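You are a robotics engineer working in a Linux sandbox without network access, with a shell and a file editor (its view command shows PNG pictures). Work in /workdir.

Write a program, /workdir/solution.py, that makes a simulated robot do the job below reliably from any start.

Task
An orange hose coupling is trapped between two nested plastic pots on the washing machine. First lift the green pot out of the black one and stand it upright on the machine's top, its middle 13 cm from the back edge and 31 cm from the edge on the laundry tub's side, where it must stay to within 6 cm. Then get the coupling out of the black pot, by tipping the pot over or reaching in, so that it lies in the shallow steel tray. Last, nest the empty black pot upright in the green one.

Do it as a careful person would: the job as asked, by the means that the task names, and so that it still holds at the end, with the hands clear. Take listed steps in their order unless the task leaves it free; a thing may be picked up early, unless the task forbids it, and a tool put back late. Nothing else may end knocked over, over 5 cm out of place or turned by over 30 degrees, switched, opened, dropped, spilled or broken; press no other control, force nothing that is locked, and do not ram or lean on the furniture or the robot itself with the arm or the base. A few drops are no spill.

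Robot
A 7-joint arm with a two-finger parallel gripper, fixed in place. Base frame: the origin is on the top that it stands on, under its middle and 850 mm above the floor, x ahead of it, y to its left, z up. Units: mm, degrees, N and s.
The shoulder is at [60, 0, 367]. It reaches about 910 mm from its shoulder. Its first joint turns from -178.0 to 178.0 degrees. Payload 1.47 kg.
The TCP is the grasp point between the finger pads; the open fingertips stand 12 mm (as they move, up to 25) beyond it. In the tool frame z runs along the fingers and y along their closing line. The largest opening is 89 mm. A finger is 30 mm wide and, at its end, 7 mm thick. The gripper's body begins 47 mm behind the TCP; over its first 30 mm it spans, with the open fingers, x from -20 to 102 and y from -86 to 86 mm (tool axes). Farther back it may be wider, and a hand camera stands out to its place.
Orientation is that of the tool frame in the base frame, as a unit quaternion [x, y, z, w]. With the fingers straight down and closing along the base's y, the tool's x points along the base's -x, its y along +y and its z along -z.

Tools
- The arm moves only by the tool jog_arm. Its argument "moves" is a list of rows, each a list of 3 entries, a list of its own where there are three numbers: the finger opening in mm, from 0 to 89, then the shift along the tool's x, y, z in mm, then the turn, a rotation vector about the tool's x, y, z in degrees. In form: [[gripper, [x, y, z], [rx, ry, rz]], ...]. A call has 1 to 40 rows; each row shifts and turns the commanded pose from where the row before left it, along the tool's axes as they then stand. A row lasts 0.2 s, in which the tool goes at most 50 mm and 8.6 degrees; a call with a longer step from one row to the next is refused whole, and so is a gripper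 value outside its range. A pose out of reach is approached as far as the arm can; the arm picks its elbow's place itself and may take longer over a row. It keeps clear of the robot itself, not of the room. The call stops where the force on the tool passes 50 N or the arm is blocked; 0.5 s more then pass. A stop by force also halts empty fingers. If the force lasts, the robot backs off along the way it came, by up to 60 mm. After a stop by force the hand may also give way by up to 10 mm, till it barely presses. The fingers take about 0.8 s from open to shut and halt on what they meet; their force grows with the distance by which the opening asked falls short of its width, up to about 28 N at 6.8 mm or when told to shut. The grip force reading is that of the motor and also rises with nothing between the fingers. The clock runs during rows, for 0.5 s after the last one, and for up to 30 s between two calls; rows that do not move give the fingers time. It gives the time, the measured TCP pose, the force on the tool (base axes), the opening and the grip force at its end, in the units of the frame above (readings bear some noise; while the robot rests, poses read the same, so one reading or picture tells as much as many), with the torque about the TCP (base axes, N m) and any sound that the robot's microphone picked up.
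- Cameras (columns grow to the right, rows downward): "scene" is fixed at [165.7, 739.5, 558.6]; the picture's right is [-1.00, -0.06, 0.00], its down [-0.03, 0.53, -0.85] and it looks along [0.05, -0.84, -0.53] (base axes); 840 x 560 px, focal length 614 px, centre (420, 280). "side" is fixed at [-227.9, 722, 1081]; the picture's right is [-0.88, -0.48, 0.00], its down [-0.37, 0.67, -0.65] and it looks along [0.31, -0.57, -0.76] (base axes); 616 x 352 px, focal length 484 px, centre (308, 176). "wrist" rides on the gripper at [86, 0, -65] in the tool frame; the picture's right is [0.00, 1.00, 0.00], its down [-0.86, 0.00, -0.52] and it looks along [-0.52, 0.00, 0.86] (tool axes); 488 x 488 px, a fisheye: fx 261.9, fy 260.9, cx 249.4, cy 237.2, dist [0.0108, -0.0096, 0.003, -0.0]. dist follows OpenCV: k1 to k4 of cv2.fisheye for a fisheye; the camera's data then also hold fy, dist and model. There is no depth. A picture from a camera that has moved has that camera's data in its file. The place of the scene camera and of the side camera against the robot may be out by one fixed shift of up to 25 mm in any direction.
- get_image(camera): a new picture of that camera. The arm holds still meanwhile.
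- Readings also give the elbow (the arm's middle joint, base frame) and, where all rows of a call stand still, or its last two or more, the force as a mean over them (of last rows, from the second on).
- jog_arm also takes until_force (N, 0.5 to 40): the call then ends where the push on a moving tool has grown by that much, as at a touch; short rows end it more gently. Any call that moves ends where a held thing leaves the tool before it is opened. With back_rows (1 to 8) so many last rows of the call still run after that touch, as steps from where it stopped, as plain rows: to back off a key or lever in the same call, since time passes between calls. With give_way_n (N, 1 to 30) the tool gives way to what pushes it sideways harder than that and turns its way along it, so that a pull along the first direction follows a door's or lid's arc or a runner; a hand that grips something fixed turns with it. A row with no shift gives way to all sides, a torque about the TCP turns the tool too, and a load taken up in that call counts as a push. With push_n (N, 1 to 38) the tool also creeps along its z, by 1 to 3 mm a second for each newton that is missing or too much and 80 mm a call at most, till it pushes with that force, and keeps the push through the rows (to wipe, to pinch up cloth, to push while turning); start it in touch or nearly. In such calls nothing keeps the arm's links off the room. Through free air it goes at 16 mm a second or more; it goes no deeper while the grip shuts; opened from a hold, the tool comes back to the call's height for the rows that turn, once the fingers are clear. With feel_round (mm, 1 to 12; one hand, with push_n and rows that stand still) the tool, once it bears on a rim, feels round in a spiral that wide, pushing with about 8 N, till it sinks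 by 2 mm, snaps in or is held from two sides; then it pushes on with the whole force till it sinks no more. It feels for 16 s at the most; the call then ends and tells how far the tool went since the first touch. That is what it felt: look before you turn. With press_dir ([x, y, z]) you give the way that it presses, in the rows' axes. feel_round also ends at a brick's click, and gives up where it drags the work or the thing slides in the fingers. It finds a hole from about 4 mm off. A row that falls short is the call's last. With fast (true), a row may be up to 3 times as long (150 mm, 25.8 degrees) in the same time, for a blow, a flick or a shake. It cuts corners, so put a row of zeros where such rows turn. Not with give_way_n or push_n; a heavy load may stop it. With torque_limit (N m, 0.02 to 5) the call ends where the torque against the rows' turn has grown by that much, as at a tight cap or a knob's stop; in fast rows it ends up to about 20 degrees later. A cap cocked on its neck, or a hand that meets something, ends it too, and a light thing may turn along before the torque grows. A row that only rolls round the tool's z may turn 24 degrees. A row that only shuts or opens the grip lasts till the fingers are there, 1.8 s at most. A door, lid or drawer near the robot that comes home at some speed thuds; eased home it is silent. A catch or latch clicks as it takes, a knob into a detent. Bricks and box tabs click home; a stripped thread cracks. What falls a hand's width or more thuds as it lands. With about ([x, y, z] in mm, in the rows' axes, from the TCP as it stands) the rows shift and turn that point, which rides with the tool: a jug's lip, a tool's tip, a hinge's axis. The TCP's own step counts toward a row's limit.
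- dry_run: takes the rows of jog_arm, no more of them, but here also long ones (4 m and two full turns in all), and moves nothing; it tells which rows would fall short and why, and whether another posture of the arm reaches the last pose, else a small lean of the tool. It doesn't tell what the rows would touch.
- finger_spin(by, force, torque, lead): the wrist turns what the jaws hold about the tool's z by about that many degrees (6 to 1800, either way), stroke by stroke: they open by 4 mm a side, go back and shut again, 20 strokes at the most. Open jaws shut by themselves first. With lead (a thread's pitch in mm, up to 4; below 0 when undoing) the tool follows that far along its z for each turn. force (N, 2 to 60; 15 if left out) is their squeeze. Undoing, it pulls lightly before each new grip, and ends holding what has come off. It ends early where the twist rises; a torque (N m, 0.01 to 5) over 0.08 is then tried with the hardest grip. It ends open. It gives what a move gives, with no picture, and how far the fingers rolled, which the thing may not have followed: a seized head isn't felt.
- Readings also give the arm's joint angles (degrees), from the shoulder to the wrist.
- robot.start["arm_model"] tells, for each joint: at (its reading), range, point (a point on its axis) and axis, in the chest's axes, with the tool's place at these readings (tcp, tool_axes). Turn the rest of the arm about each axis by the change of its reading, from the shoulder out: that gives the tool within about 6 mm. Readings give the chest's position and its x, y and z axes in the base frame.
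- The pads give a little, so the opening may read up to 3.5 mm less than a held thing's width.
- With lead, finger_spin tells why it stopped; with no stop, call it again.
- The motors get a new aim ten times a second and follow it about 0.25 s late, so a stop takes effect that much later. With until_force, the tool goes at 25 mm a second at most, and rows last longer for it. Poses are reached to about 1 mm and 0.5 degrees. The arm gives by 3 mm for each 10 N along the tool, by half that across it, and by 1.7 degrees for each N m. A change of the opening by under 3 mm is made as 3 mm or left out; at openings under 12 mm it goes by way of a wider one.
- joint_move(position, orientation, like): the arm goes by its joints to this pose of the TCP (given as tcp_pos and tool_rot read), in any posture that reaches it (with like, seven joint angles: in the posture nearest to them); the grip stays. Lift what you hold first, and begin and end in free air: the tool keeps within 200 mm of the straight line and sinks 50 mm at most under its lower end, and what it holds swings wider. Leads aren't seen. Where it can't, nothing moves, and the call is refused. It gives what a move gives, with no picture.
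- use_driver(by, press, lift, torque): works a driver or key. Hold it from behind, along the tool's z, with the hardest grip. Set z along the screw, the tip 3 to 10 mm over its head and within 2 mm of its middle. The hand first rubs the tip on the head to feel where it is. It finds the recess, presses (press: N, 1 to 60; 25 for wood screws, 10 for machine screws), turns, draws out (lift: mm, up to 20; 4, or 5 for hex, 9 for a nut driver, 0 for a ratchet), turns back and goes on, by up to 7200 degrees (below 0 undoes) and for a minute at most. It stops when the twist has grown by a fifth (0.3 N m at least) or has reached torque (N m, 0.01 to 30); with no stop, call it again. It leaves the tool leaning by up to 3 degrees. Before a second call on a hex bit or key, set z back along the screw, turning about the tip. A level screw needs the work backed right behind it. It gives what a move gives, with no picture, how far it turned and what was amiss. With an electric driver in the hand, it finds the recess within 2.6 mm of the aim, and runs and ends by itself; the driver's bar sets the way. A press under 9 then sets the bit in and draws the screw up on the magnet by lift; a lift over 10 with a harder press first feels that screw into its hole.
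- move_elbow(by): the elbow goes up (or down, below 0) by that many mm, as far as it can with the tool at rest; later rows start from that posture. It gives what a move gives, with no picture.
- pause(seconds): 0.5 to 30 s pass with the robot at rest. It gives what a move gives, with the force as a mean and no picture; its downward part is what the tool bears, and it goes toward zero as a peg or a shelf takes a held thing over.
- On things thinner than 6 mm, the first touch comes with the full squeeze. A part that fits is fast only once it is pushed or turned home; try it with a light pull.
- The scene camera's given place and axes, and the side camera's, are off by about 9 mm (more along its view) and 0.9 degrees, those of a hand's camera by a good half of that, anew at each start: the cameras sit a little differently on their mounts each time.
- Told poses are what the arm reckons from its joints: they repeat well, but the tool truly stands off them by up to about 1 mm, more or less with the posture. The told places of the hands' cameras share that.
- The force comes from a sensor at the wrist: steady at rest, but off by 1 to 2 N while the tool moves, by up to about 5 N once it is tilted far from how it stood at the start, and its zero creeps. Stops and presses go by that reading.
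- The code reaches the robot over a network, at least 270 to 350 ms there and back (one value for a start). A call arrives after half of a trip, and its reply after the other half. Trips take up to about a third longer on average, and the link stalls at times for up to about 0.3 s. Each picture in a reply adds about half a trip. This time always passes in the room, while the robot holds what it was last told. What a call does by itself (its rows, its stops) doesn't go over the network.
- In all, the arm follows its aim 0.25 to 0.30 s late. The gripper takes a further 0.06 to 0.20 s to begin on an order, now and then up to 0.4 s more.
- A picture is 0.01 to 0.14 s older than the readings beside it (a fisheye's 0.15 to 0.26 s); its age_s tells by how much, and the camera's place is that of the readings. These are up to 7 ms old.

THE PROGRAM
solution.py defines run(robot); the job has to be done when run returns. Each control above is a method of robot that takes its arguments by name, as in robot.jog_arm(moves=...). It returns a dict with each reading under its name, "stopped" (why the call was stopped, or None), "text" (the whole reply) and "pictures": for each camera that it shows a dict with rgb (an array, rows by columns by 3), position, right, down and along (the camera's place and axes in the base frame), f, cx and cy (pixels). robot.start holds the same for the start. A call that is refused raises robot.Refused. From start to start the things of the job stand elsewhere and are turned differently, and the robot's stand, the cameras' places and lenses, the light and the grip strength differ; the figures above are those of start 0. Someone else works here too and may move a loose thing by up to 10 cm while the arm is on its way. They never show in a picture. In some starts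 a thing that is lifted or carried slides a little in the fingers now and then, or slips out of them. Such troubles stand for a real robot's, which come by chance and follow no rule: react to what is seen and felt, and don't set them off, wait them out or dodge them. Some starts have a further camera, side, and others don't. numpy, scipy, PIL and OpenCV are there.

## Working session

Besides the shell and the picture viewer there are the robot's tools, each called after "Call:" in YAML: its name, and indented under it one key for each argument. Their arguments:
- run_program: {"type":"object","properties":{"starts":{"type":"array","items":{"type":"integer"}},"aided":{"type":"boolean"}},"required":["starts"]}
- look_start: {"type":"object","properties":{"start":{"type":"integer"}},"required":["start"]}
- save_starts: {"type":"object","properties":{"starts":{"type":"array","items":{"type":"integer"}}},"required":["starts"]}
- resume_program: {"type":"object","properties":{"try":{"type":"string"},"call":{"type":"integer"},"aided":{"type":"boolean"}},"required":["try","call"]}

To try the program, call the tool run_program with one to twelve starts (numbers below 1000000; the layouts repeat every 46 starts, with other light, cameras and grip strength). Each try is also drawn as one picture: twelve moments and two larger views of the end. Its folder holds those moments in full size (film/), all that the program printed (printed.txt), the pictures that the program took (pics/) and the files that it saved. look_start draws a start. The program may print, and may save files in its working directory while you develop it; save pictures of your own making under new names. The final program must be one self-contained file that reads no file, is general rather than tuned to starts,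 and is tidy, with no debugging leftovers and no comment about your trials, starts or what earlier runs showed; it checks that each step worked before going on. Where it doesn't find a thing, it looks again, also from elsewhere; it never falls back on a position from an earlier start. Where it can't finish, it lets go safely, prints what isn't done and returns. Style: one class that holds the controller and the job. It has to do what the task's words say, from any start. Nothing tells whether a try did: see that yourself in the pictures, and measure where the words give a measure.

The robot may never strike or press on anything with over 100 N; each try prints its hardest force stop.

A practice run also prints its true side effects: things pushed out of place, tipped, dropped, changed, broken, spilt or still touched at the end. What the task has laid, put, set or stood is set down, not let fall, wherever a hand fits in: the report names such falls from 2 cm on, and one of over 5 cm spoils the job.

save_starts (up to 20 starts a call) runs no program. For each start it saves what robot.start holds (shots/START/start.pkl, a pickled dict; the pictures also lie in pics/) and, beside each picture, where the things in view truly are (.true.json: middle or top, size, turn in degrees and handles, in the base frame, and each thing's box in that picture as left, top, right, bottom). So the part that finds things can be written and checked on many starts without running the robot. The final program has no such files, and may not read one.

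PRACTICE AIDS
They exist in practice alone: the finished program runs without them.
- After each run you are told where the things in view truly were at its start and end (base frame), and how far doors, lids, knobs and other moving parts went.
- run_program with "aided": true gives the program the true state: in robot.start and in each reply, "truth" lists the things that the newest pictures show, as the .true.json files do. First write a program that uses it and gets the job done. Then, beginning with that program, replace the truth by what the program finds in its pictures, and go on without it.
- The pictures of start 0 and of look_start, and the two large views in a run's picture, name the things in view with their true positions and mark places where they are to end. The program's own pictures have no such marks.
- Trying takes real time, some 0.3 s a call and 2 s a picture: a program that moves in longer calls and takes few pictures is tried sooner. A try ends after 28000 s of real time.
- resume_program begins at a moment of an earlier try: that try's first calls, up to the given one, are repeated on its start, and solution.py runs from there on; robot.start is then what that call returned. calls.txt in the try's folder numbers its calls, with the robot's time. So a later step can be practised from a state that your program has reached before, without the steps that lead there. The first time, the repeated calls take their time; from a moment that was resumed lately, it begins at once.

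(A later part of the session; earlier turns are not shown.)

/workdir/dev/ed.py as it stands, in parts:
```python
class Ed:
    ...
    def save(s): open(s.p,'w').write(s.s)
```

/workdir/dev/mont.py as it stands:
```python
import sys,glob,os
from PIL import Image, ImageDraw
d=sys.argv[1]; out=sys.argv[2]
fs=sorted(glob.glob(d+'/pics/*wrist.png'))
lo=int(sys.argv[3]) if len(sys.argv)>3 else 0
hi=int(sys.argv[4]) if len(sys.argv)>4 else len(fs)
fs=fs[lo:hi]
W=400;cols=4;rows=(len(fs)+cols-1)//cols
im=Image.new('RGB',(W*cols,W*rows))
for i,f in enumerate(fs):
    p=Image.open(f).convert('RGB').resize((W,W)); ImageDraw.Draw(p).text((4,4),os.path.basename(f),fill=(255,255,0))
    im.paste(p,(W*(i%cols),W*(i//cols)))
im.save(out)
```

View /workdir/pics/m31.png

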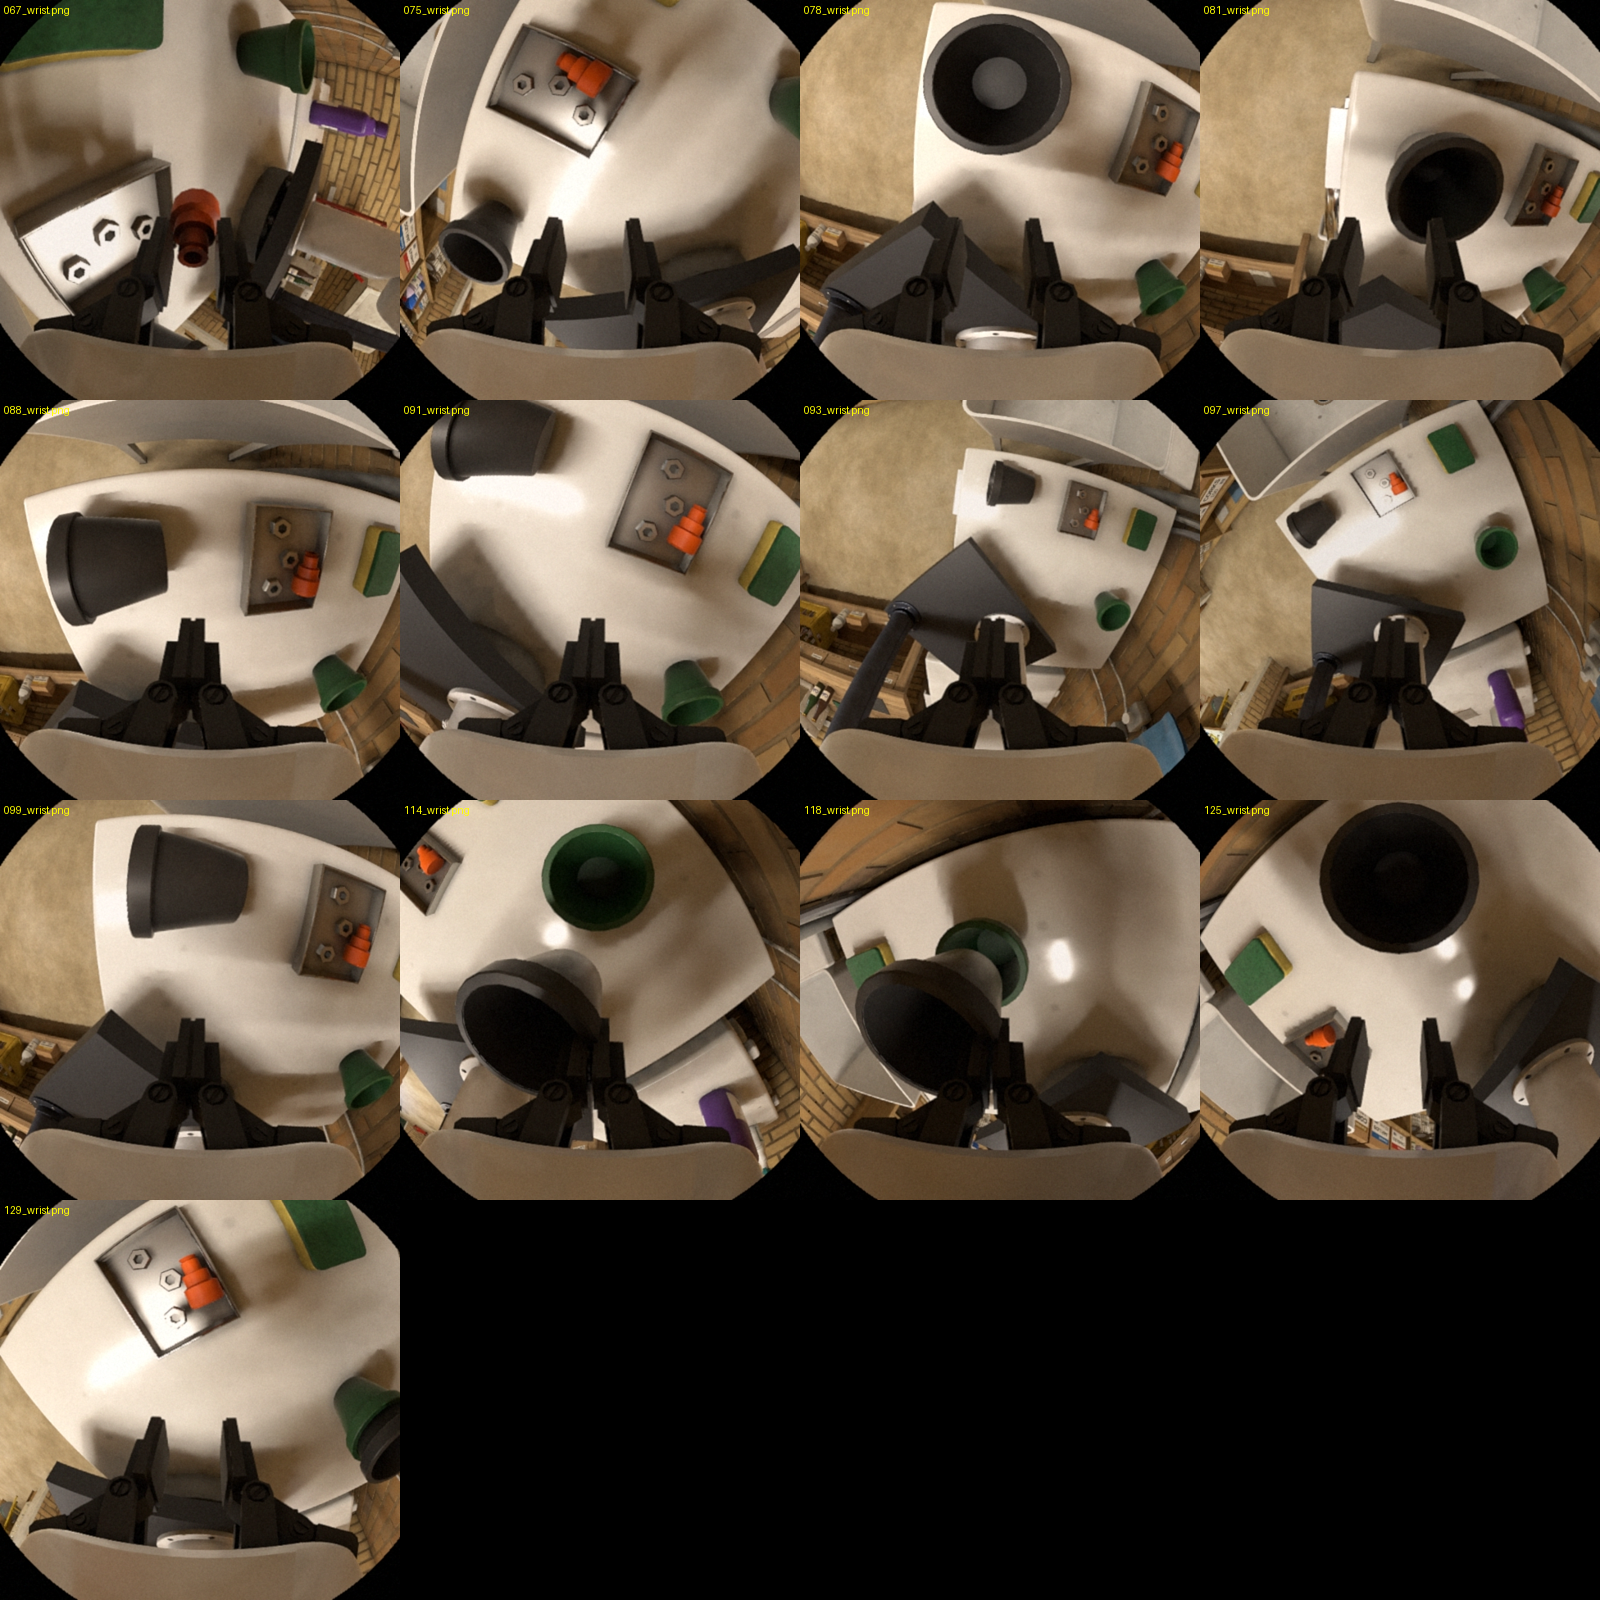

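View /workdir/pics/m33.png

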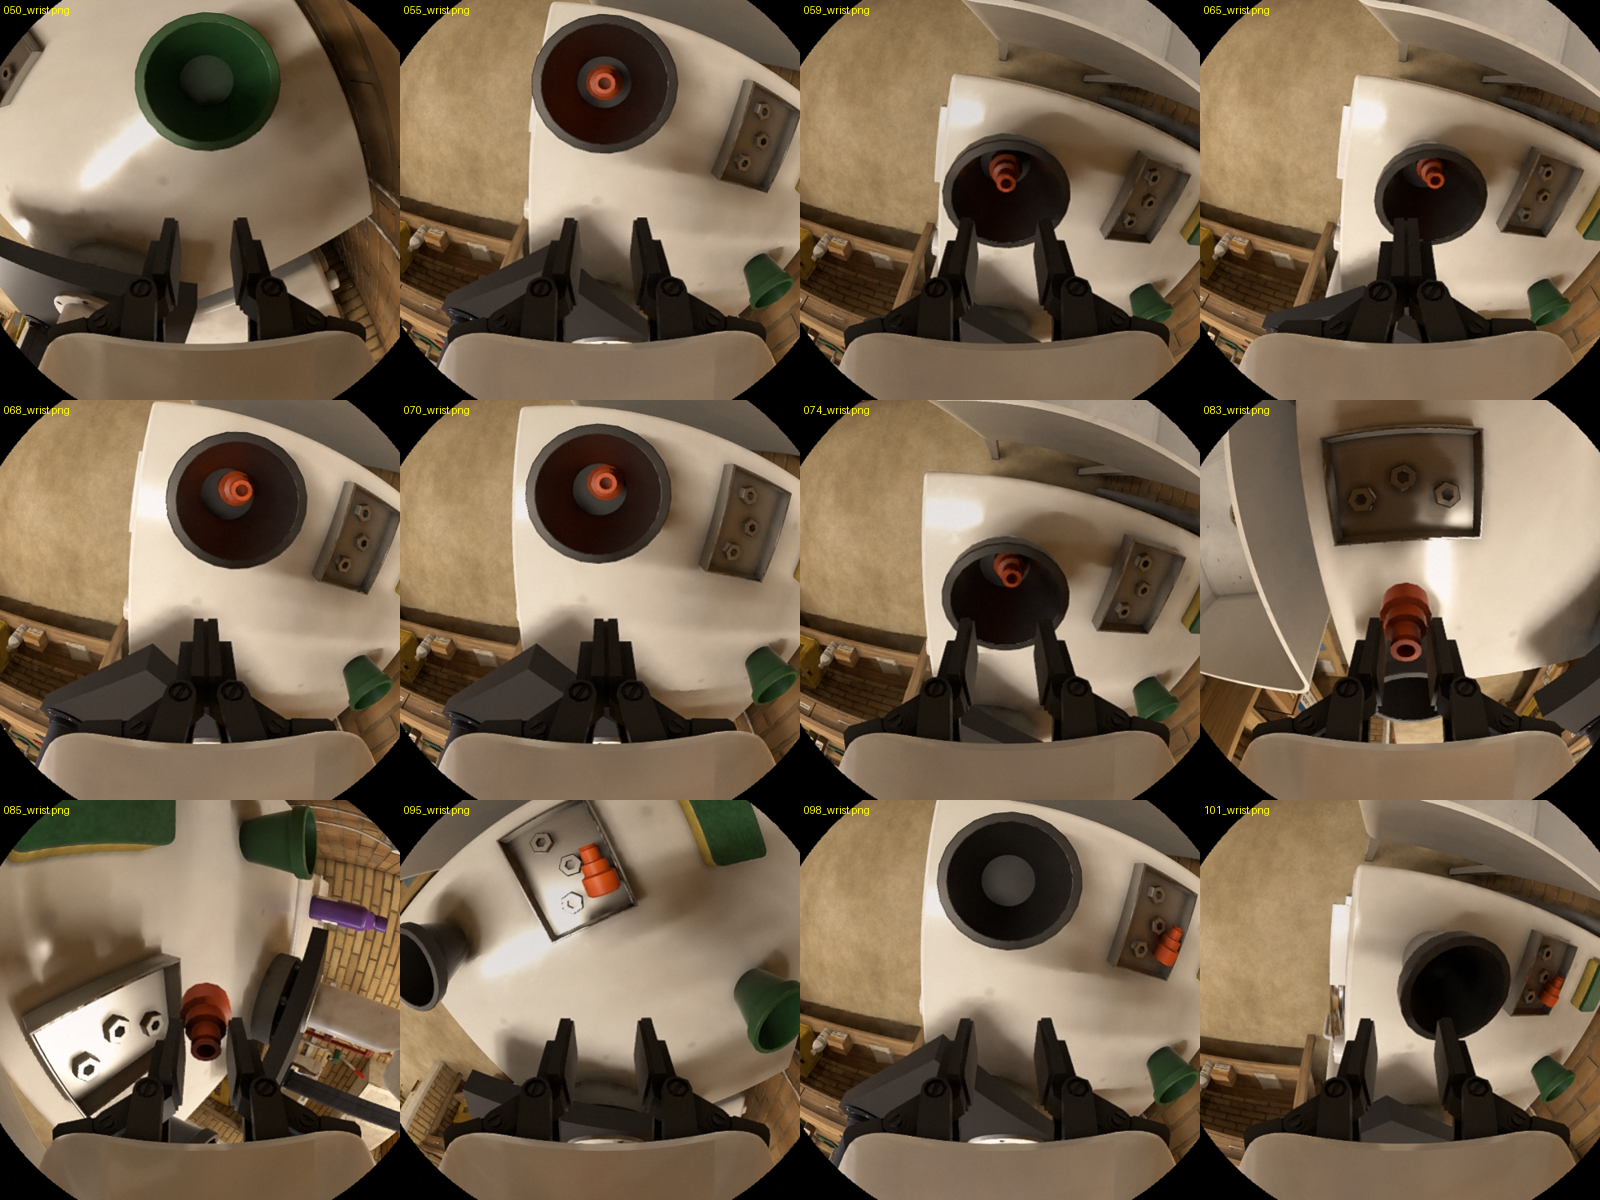

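View /workdir/pics/m37.png

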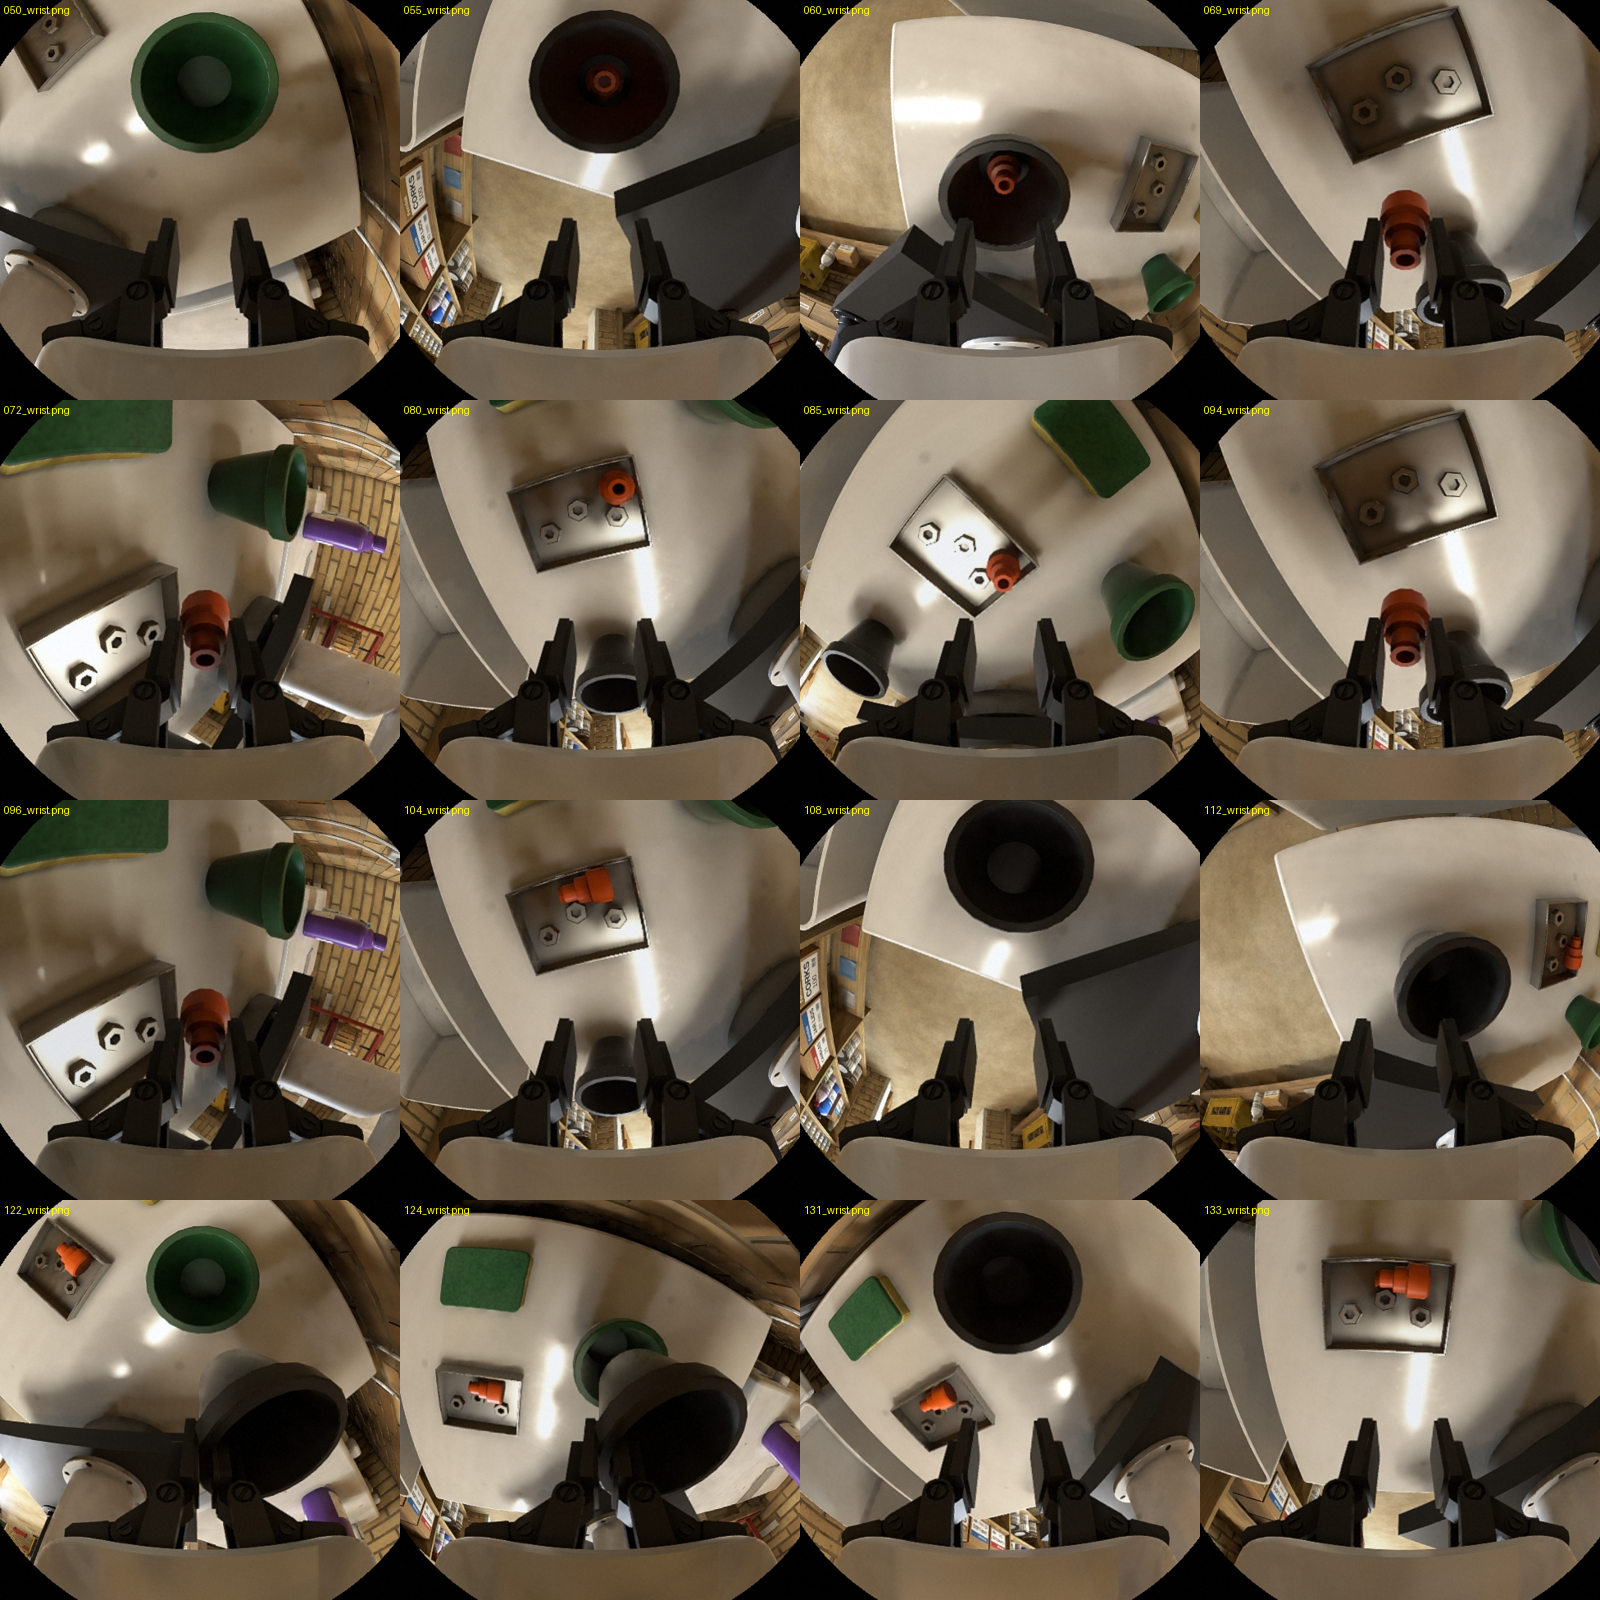

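```bash
cd /workdir && python3 dev/mont.py runs/025_start35 pics/m35.png 6 22; sed -n 292,450p src/c_job.py
```

```text
        if rim[2] > POT_HEIGHT + 20:
            self.pots["black" if colour == "green" else "green"] = pot_at(np.r_[rim[:2], POT_HEIGHT])

    def see_fallen_pot(self, view, colour):
        for obstacle in filter(None, (STAND[0], self.sponge)):
            view = without(view, corners(obstacle))
        pot = find_fallen_pot(view, colour, self.top)
        self.pots[colour] = pot or self.pots[colour]
        return pot

    def seek_pot(self, colour):
        z = max(self.pots[colour].origin[2], POT_HEIGHT) + (115 if self.holding() else 70)
        pot = self.search(lambda view: self.see_pot(view, colour) or self.see_fallen_pot(view, colour),
                          self.pots[colour].middle, z)
        if pot is None:
            raise RuntimeError(f"the {colour} pot is nowhere to be seen")
        return pot

    def see_tray(self, view):
        """Note where the tray, its nuts and the sponge are, if the view shows them; returns the tray."""
        for pot in self.free_pots().values():
            view = without(view, pot.points)
        self.sponge = find_sponge(view, self.top) or self.sponge
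        tray = find_tray(view, self.top.middle, 320)
        if tray:
            self.tray, tray.nuts = tray, find_nuts(view, tray)
        return tray

    # ------------------------------------------------------------ where everything is

    def survey(self):
        """Find the machine's top and the things on it from high up, and calibrate the hand camera."""
        way = self.leave_start()
        views, stack = [], None
        for change in (0, -40, 30, -60, 60):
            pose = SHOULDER + 250 * unit(way + change) + 410 * UP, down(way + change)
            if self.top and self.clearance(self.swept_points(pose)) < 15 or not self.travel(pose):
                continue
            self.overviews.append(pose)
            views.append(self.look())
            self.top = find_top(views)
            stack = find_rim(views[-1], "green", SHOULDER, 480, [STACKED_RIM]) or stack
            if len(views) > 1 and self.top and stack:
                break
        else:
            raise RuntimeError("the stacked pots or the machine's edges were not found")
        self.calibrate(stack.centre)
        views = [remounted(view, self.mount) for view in views]
        self.top = find_top(views) or self.top
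        for view in views:
            self.see_tray(view)

    def leave_start(self):
        """Bring the hand to a good posture over the pots, as the fixed cameras show them; returns their bearing."""
        score, rim = max((peak(*rim_scores(make_view(picture), "green", SHOULDER, STACKED_RIM, 480))
                          for picture in self.robot.start["pictures"].values()), key=first)
        way = bearing(rim if score > 0.4 else self.aim[0])
        if self.aim[0][2] < 300:
            outward = max(0, 220 - apart(self.aim[0], SHOULDER)) * unit(bearing(self.aim[0]))
            self.follow([at_height(shifted(self.aim, outward), 310)])
        for radius in (250, 400):
            pose = SHOULDER + radius * unit(way) + 410 * UP, down(way)
            self.glide(arc(self.aim, pose, twist=-self.reading["joint angles"][6])[1:])
            if self.swing_to(pose):
                break
        self.set_opening(89)
        return way

    def calibrate(self, rim):
        """Find how the hand camera really sits, from several views of the green pot's rim."""
        for _ in range(3):
            views, centres = [], []
            for outward, z, twist, tilt in ((0, 330, -65, 0), (0, 215, -65, 0), (40, 225, 0, -25), (0, 215, 65, 0)):
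                self.note_pot("green", np.r_[rim[:2], STACKED_RIM])
                way, radius = bearing(rim), max(apart(rim, SHOULDER) + outward, 240)
                self.travel((SHOULDER + radius * unit(way) + z * UP, down(way + twist, tilt)))
                view = self.look()
                found = find_rim(view, "green", self.top.middle, 330, [STACKED_RIM])
                if found:
                    rim = found.centre
                    views.append(view)
                    centres.append(rim)
            if len(views) >= 3:
                mount, centre, share = fit_mount(views, centres)
                if share > 0.55:
                    self.mount = mount
                    self.note_pot("green", centre)
                    return
        raise RuntimeError("the views of the green pot do not agree")

    # ------------------------------------------------------------ the pots

    @property
    def goal(self):
        offset = [GOAL_FROM_TUB_SIDE - TOP_SIZE[0] / 2, TOP_SIZE[1] / 2 - GOAL_FROM_BACK, 0]
        return self.top.middle + self.top.axes @ offset

    def at_goal(self, pot, height):
        return pot.upright and apart(pot.origin, self.goal) < 40 and -8 < pot.origin[2] - height < 13

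    def stand_green_pot(self):
        """Carry the green pot to its place, till a look shows it standing there."""
        for _ in range(8):
            set_down = self.pick_pot("green") and self.stand_pot(self.goal, 30)
            if self.at_goal(self.seek_pot("green"), POT_HEIGHT) and set_down:
                return
        raise RuntimeError("the green pot would not stay in the fingers or at its place")

    def nest_black_pot(self):
        """Carry the black pot into the green one, till a look shows it nested there."""
        source = self.seek_pot("black").middle
        for _ in range(8):
            set_down = self.pick_pot("black") and self.put_in_green_pot()
            if self.holding():
                self.stand_pot(source, 300)
                if not self.at_goal(self.seek_pot("green"), POT_HEIGHT):
                    self.stand_green_pot()
            if self.at_goal(self.seek_pot("black"), NESTED_RIM) and set_down:
                return
        raise RuntimeError("the black pot would not go into the green one")

    def put_in_green_pot(self):
        """Lower the held black pot into the green one, provided that this stands at its place; True if it went in."""
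        for _ in range(3):
            green = self.seek_pot("green")
            if not self.holding() or not self.at_goal(green, POT_HEIGHT):
                break
            if self.set_pot_down(np.r_[green.origin[:2], NESTED_RIM], 82, ["green"]):
                return True
            if not self.holding():
                break
        return False

    def pinch_pose(self, pot, colour):
        """The hand's pose that pinches a pot's wall at the rim (at its top, if the pot lies); or None."""
        if pot.upright:
            frames = [(cost, 1, down(heading)) for cost, heading in self.headings(pot.origin)]
        else:
            frames = [(abs(wrap(heading_of(pot.axis) + 90 * side - bearing(pot.origin))), side,
                       down(heading_of(pot.axis) + 90 * side, 0, side * tilt_of(pot.axis))) for side in (1, -1)]
        options = []
        for cost, side, square in frames:
            axes = square @ turn([-side * POT_TAPER, 0, 0])
            wall = pot.origin - side * PINCH_RADIUS * square[:, 1]
            options.append((cost, (wall + (PINCH_DEPTH[colour] - finger_reach(0)) * axes[:, 2], axes)))
        nested = [name for name, other in self.pots.items() if apart(other.middle, pot.middle) < 25]
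        return self.choose(options, [colour] + nested)

    def pick_pot(self, colour):
        """Pinch a pot's wall and lift it a little; True if it is then held."""
        self.set_opening(36)
        for _ in range(4):
            pot = self.pots[colour]
            pose = self.pinch_pose(pot, colour)
            if pose is None and not pot.upright:
                self.turn_fallen_pot(colour)
            if pose is None or not self.travel(shifted(pose, -55 * pose[1][:, 2])):
                return False
            if pot.upright and not self.see_pot(self.look(), colour, pot.origin, 130):
```

View /workdir/pics/m35.png

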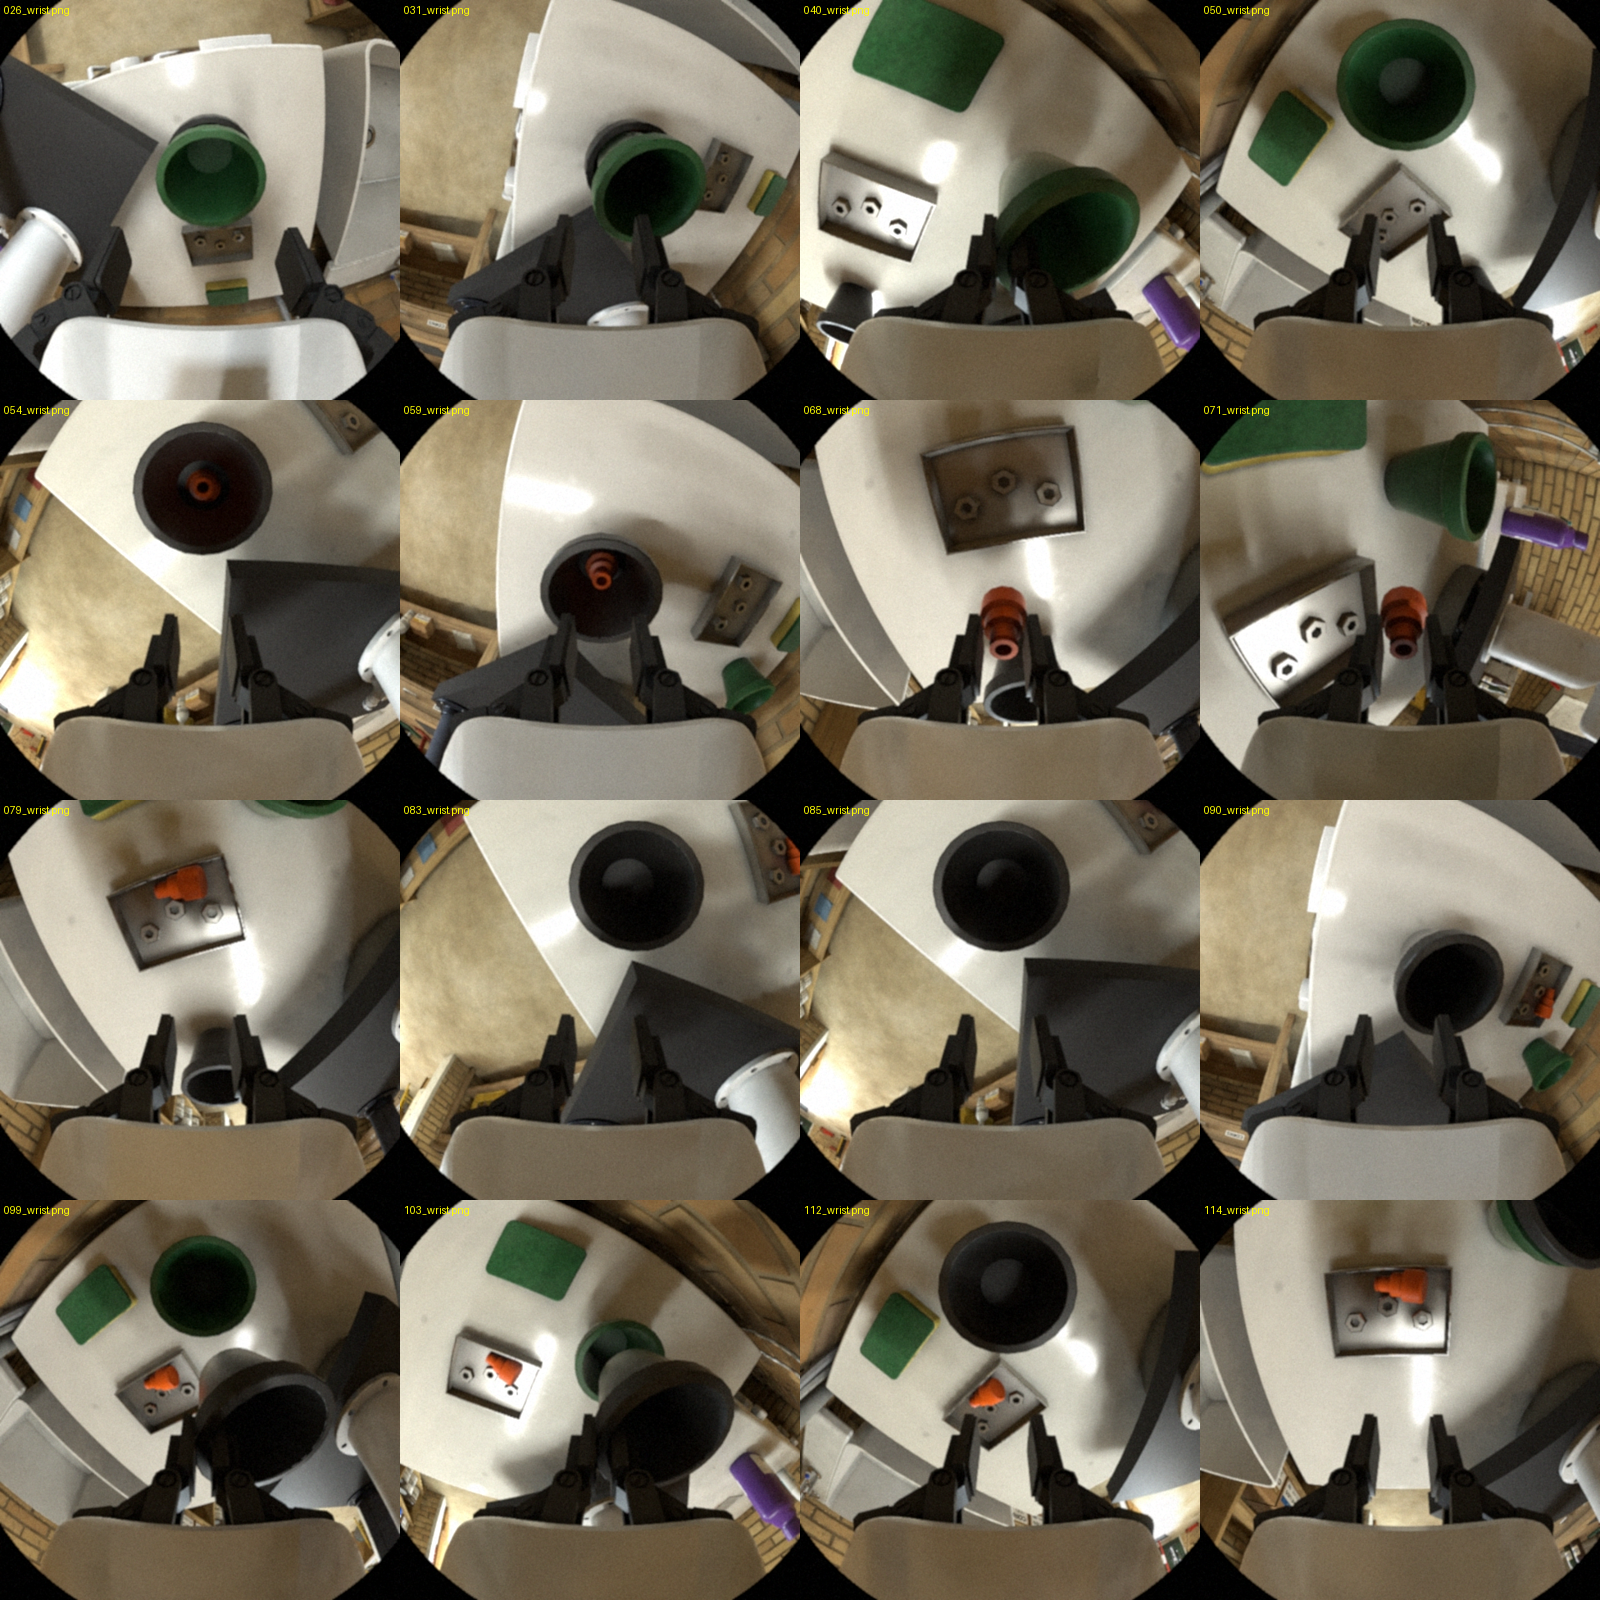

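Call:
run_program:
  starts: [42,43,44]
  aided: false

```text
start 42: the program ran to its end; ended at 219 s after 86 calls; force stops 0; side effects: none; picture: runs/026_start42/film.png
truly, at the start (base frame, mm): plastic pot middle [235.0, 207.0, 93.0], turned -135.0 degrees; washing machine top top [251.0, 4.0, 0.0], turned -135.0 degrees; parts tray middle [363.0, 66.0, 11.0], turned -135.0 degrees; plastic pot middle [235.0, 207.0, 41.0], turned -135.0 degrees; hand towel middle [280.0, -272.0, 447.0], its own corners [[357.0, -186.0, 334.0], [194.0, -336.0, 339.0], [208.0, -351.0, 332.0], [365.0, -200.0, 338.0]], 6% lying open; hex nut middle [380.0, 98.0, 8.0], turned -135.0 degrees; hex nut middle [367.0, 63.0, 8.0], turned -115.0 degrees; hex nut middle [332.0, 50.0, 8.0], turned -95.0 degrees; sponge middle [476.0, -47.0, 16.0]
truly, at the end (base frame, mm): plastic pot middle [343.0, -108.0, 41.0], turned 153.0 degrees; washing machine top top [251.0, 4.0, 0.0], turned -135.0 degrees; hose coupling middle [373.0, 39.0, 19.0], turned 129.0 degrees; parts tray middle [363.0, 66.0, 11.0], turned -135.0 degrees; plastic pot middle [343.0, -108.0, 66.0], turned 153.0 degrees; hex nut middle [332.0, 50.0, 8.0], turned -95.0 degrees; hex nut middle [380.0, 98.0, 8.0], turned -135.0 degrees; hex nut middle [367.0, 63.0, 8.0], turned -115.0 degrees
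truly, parts that move: washing machine soap drawer slides from 0 (shut) to 200 (open) mm: 0 at the start, 0 to 0 on the way, 0 at the end; washing machine program dial turns from 0 (shut) to 315 (open) degrees: 0 at the start, 0 to 0 on the way, 0 at the end
Done: the coupling lies in the tray and the black pot is nested in the green one.

start 43: the program ran to its end; ended at 231 s after 89 calls; force stops 0; side effects: none; picture: runs/026_start43/film.png
truly, at the start (base frame, mm): plastic pot middle [193.0, 235.0, 93.0], turned -135.0 degrees; washing machine top top [216.0, 39.0, 0.0], turned -135.0 degrees; parts tray middle [320.0, 94.0, 11.0], turned -135.0 degrees; plastic pot middle [193.0, 235.0, 41.0], turned -135.0 degrees; washing machine soap drawer middle [207.0, 310.0, -80.0], slid to 0.0 (shut 0.0, open 200.0)
truly, at the end (base frame, mm): plastic pot middle [312.0, -58.0, 41.0], turned 150.0 degrees; washing machine top top [216.0, 39.0, 0.0], turned -135.0 degrees; hose coupling middle [329.0, 65.0, 17.0], turned 112.0 degrees; parts tray middle [320.0, 94.0, 11.0], turned -135.0 degrees; plastic pot middle [312.0, -58.0, 66.0], turned 150.0 degrees; hex nut middle [290.0, 78.0, 8.0], turned -95.0 degrees; hex nut middle [338.0, 126.0, 8.0], turned -135.0 degrees; hex nut middle [325.0, 91.0, 8.0], turned -115.0 degrees
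truly, parts that move: washing machine soap drawer slides from 0 (shut) to 200 (open) mm: 0 at the start, 0 to 0 on the way, 0 at the end; washing machine program dial turns from 0 (shut) to 315 (open) degrees: 0 at the start, 0 to 0 on the way, 0 at the end; washing machine start button slides from 0 (shut) to 2 (open) mm: -0 at the start, -0 to -0 on the way, -0 at the end
Done: the coupling lies in the tray and the black pot is nested in the green one.

start 44: the program ran to its end; ended at 221 s after 89 calls; force stops 0; side effects: none; picture: runs/026_start44/film.png
truly, at the start (base frame, mm): plastic pot middle [233.0, 204.0, 93.0], turned -135.0 degrees; washing machine top top [216.0, -32.0, 0.0], turned -135.0 degrees; parts tray middle [360.0, 63.0, 11.0], turned -135.0 degrees; plastic pot middle [233.0, 204.0, 41.0], turned -135.0 degrees; hex nut middle [378.0, 95.0, 8.0], turned -135.0 degrees; hex nut middle [364.0, 60.0, 8.0], turned -115.0 degrees; sponge middle [473.0, -50.0, 16.0]; hex nut middle [330.0, 47.0, 8.0], turned -95.0 degrees; tap spout middle [795.0, 308.0, 280.0], turned to 0.0 degrees (shut 0.0, open 60.0); hand towel middle [244.0, -307.0, 447.0], its own corners [[322.0, -221.0, 334.0], [159.0, -371.0, 339.0], [173.0, -387.0, 332.0], [330.0, -235.0, 338.0]], 6% lying open
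truly, at the end (base frame, mm): plastic pot middle [304.0, -145.0, 41.0], turned 146.0 degrees; washing machine top top [216.0, -32.0, 0.0], turned -135.0 degrees; hose coupling middle [371.0, 37.0, 19.0], turned 133.0 degrees; parts tray middle [360.0, 63.0, 11.0], turned -135.0 degrees; plastic pot middle [304.0, -144.0, 66.0], turned 146.0 degrees; hex nut middle [329.0, 47.0, 8.0], turned -95.0 degrees; hex nut middle [378.0, 95.0, 8.0], turned -135.0 degrees; hex nut middle [364.0, 60.0, 8.0], turned -115.0 degrees
truly, parts that move: tap spout turns from 0 (shut) to 60 (open) degrees: 0 at the start, 0 to 0 on the way, 0 at the end; washing machine soap drawer slides from 0 (shut) to 200 (open) mm: 0 at the start, 0 to 0 on the way, 0 at the end; washing machine program dial turns from 0 (shut) to 315 (open) degrees: 0 at the start, 0 to 0 on the way, 0 at the end; cold tap turns from 0 (shut) to 85 (open) degrees: 0 at the start, 0 to 0 on the way, 0 at the end
Done: the coupling lies in the tray and the black pot is nested in the green one.
```

View /workdir/runs/026_start42/film.png

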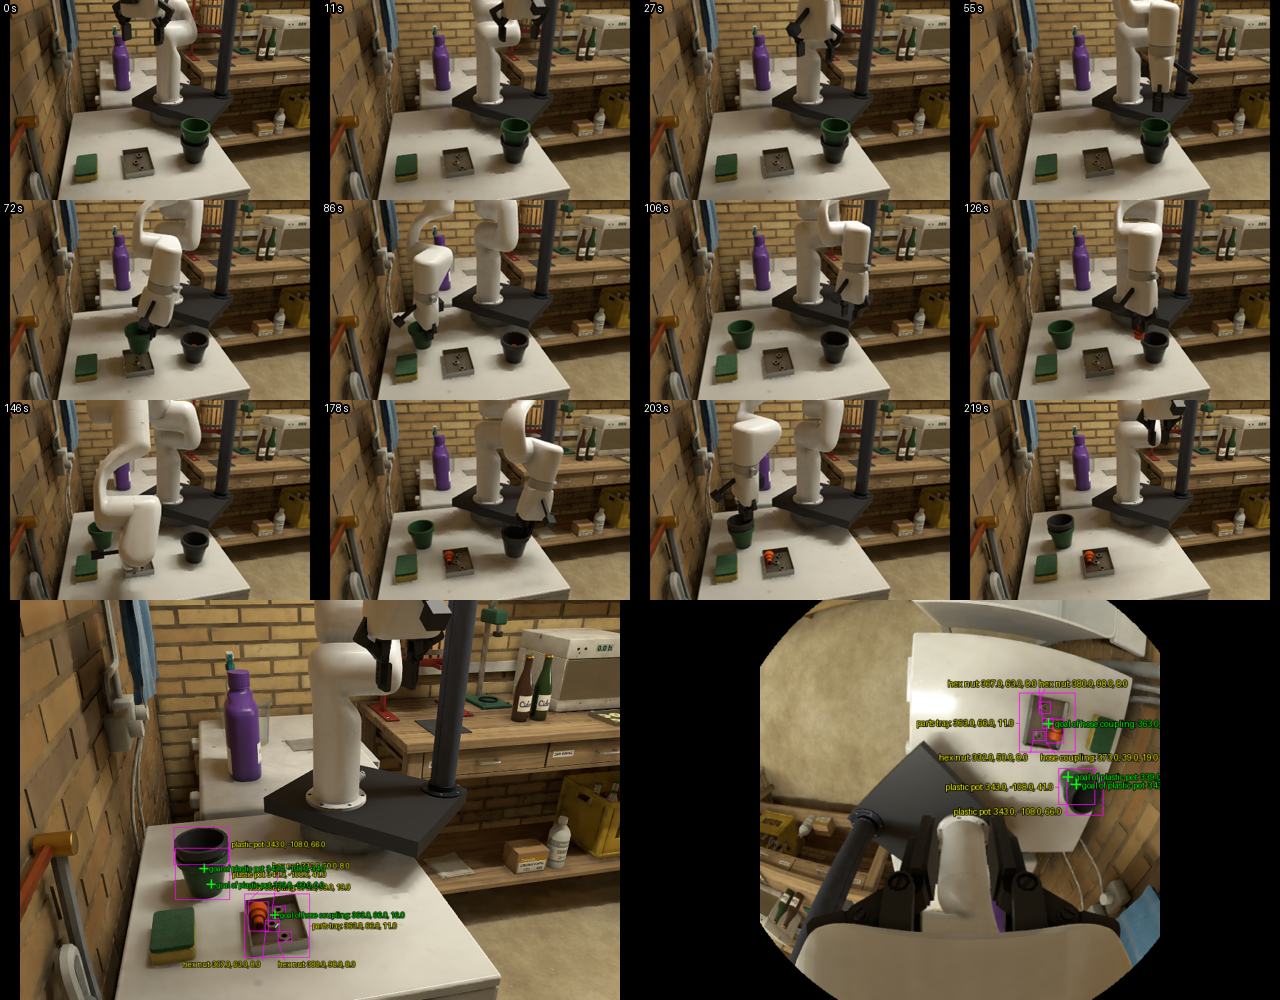

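View /workdir/runs/026_start43/film.png

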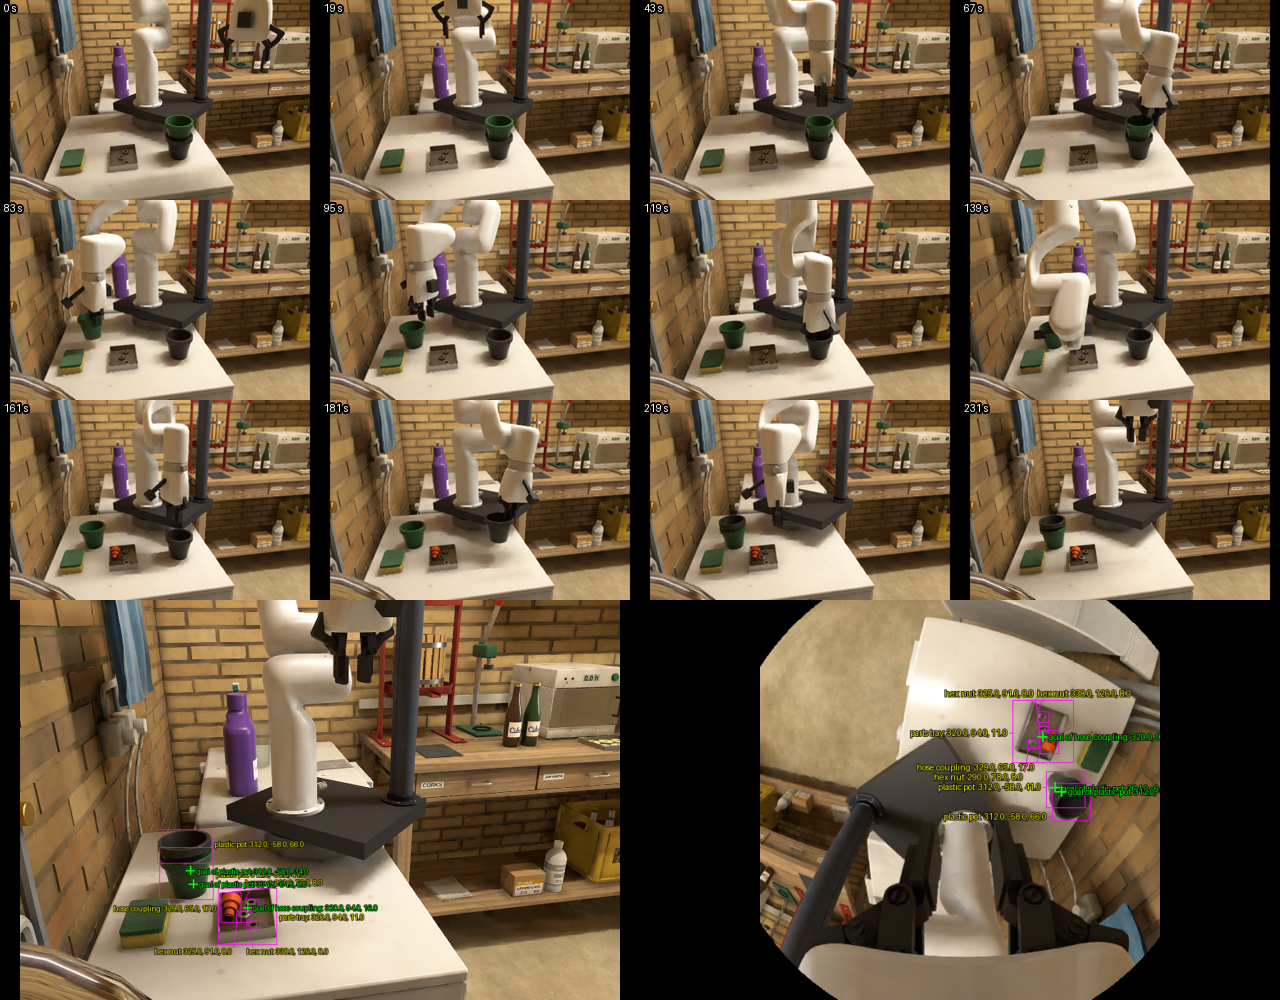

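View /workdir/runs/026_start44/film.png

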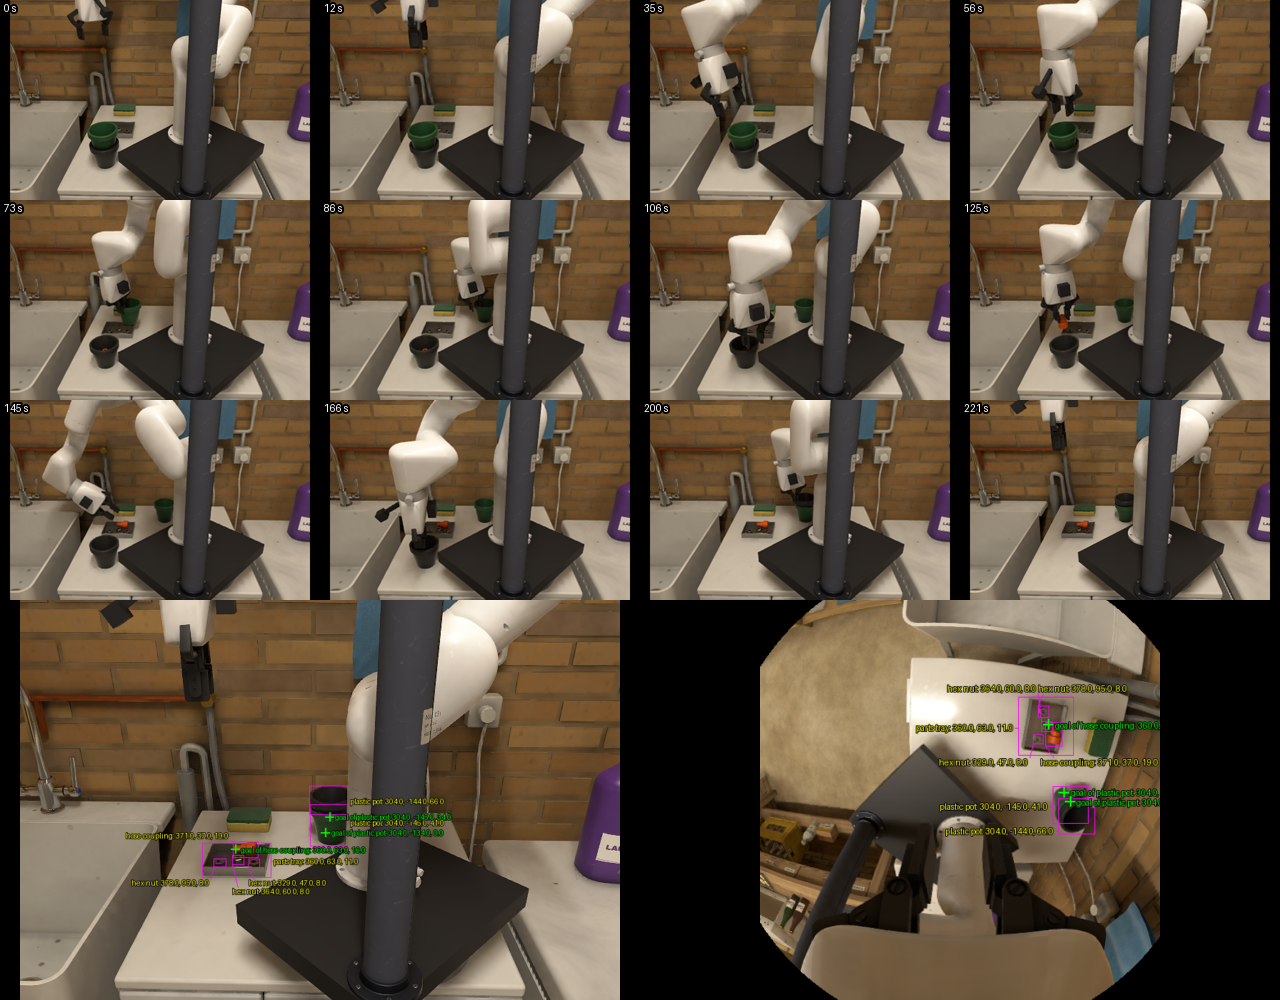

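```bash
cd /workdir && ls runs/025_start31/film; python3 - <<'E'
from PIL import Image
import glob
ds=sorted(glob.glob('runs/025_start*')+glob.glob('runs/026_start*'))
im=Image.new('RGB',(1800,2000))
for i,d in enumerate(ds):
    p=Image.open(d+'/film.png').convert('RGB').crop((20,600,620,1000))
    im.paste(p,(600*(i%3),400*(i//3)))
im.save('pics/ends.png')
E
for s in 42 43 44; do grep -c get_image runs/026_start$s/calls.txt; done
```

```text
00_0s.png
01_17s.png
02_39s.png
03_61s.png
04_78s.png
05_103s.png
06_119s.png
07_151s.png
08_171s.png
09_193s.png
10_232s.png
11_253s.png
20
20
20
```

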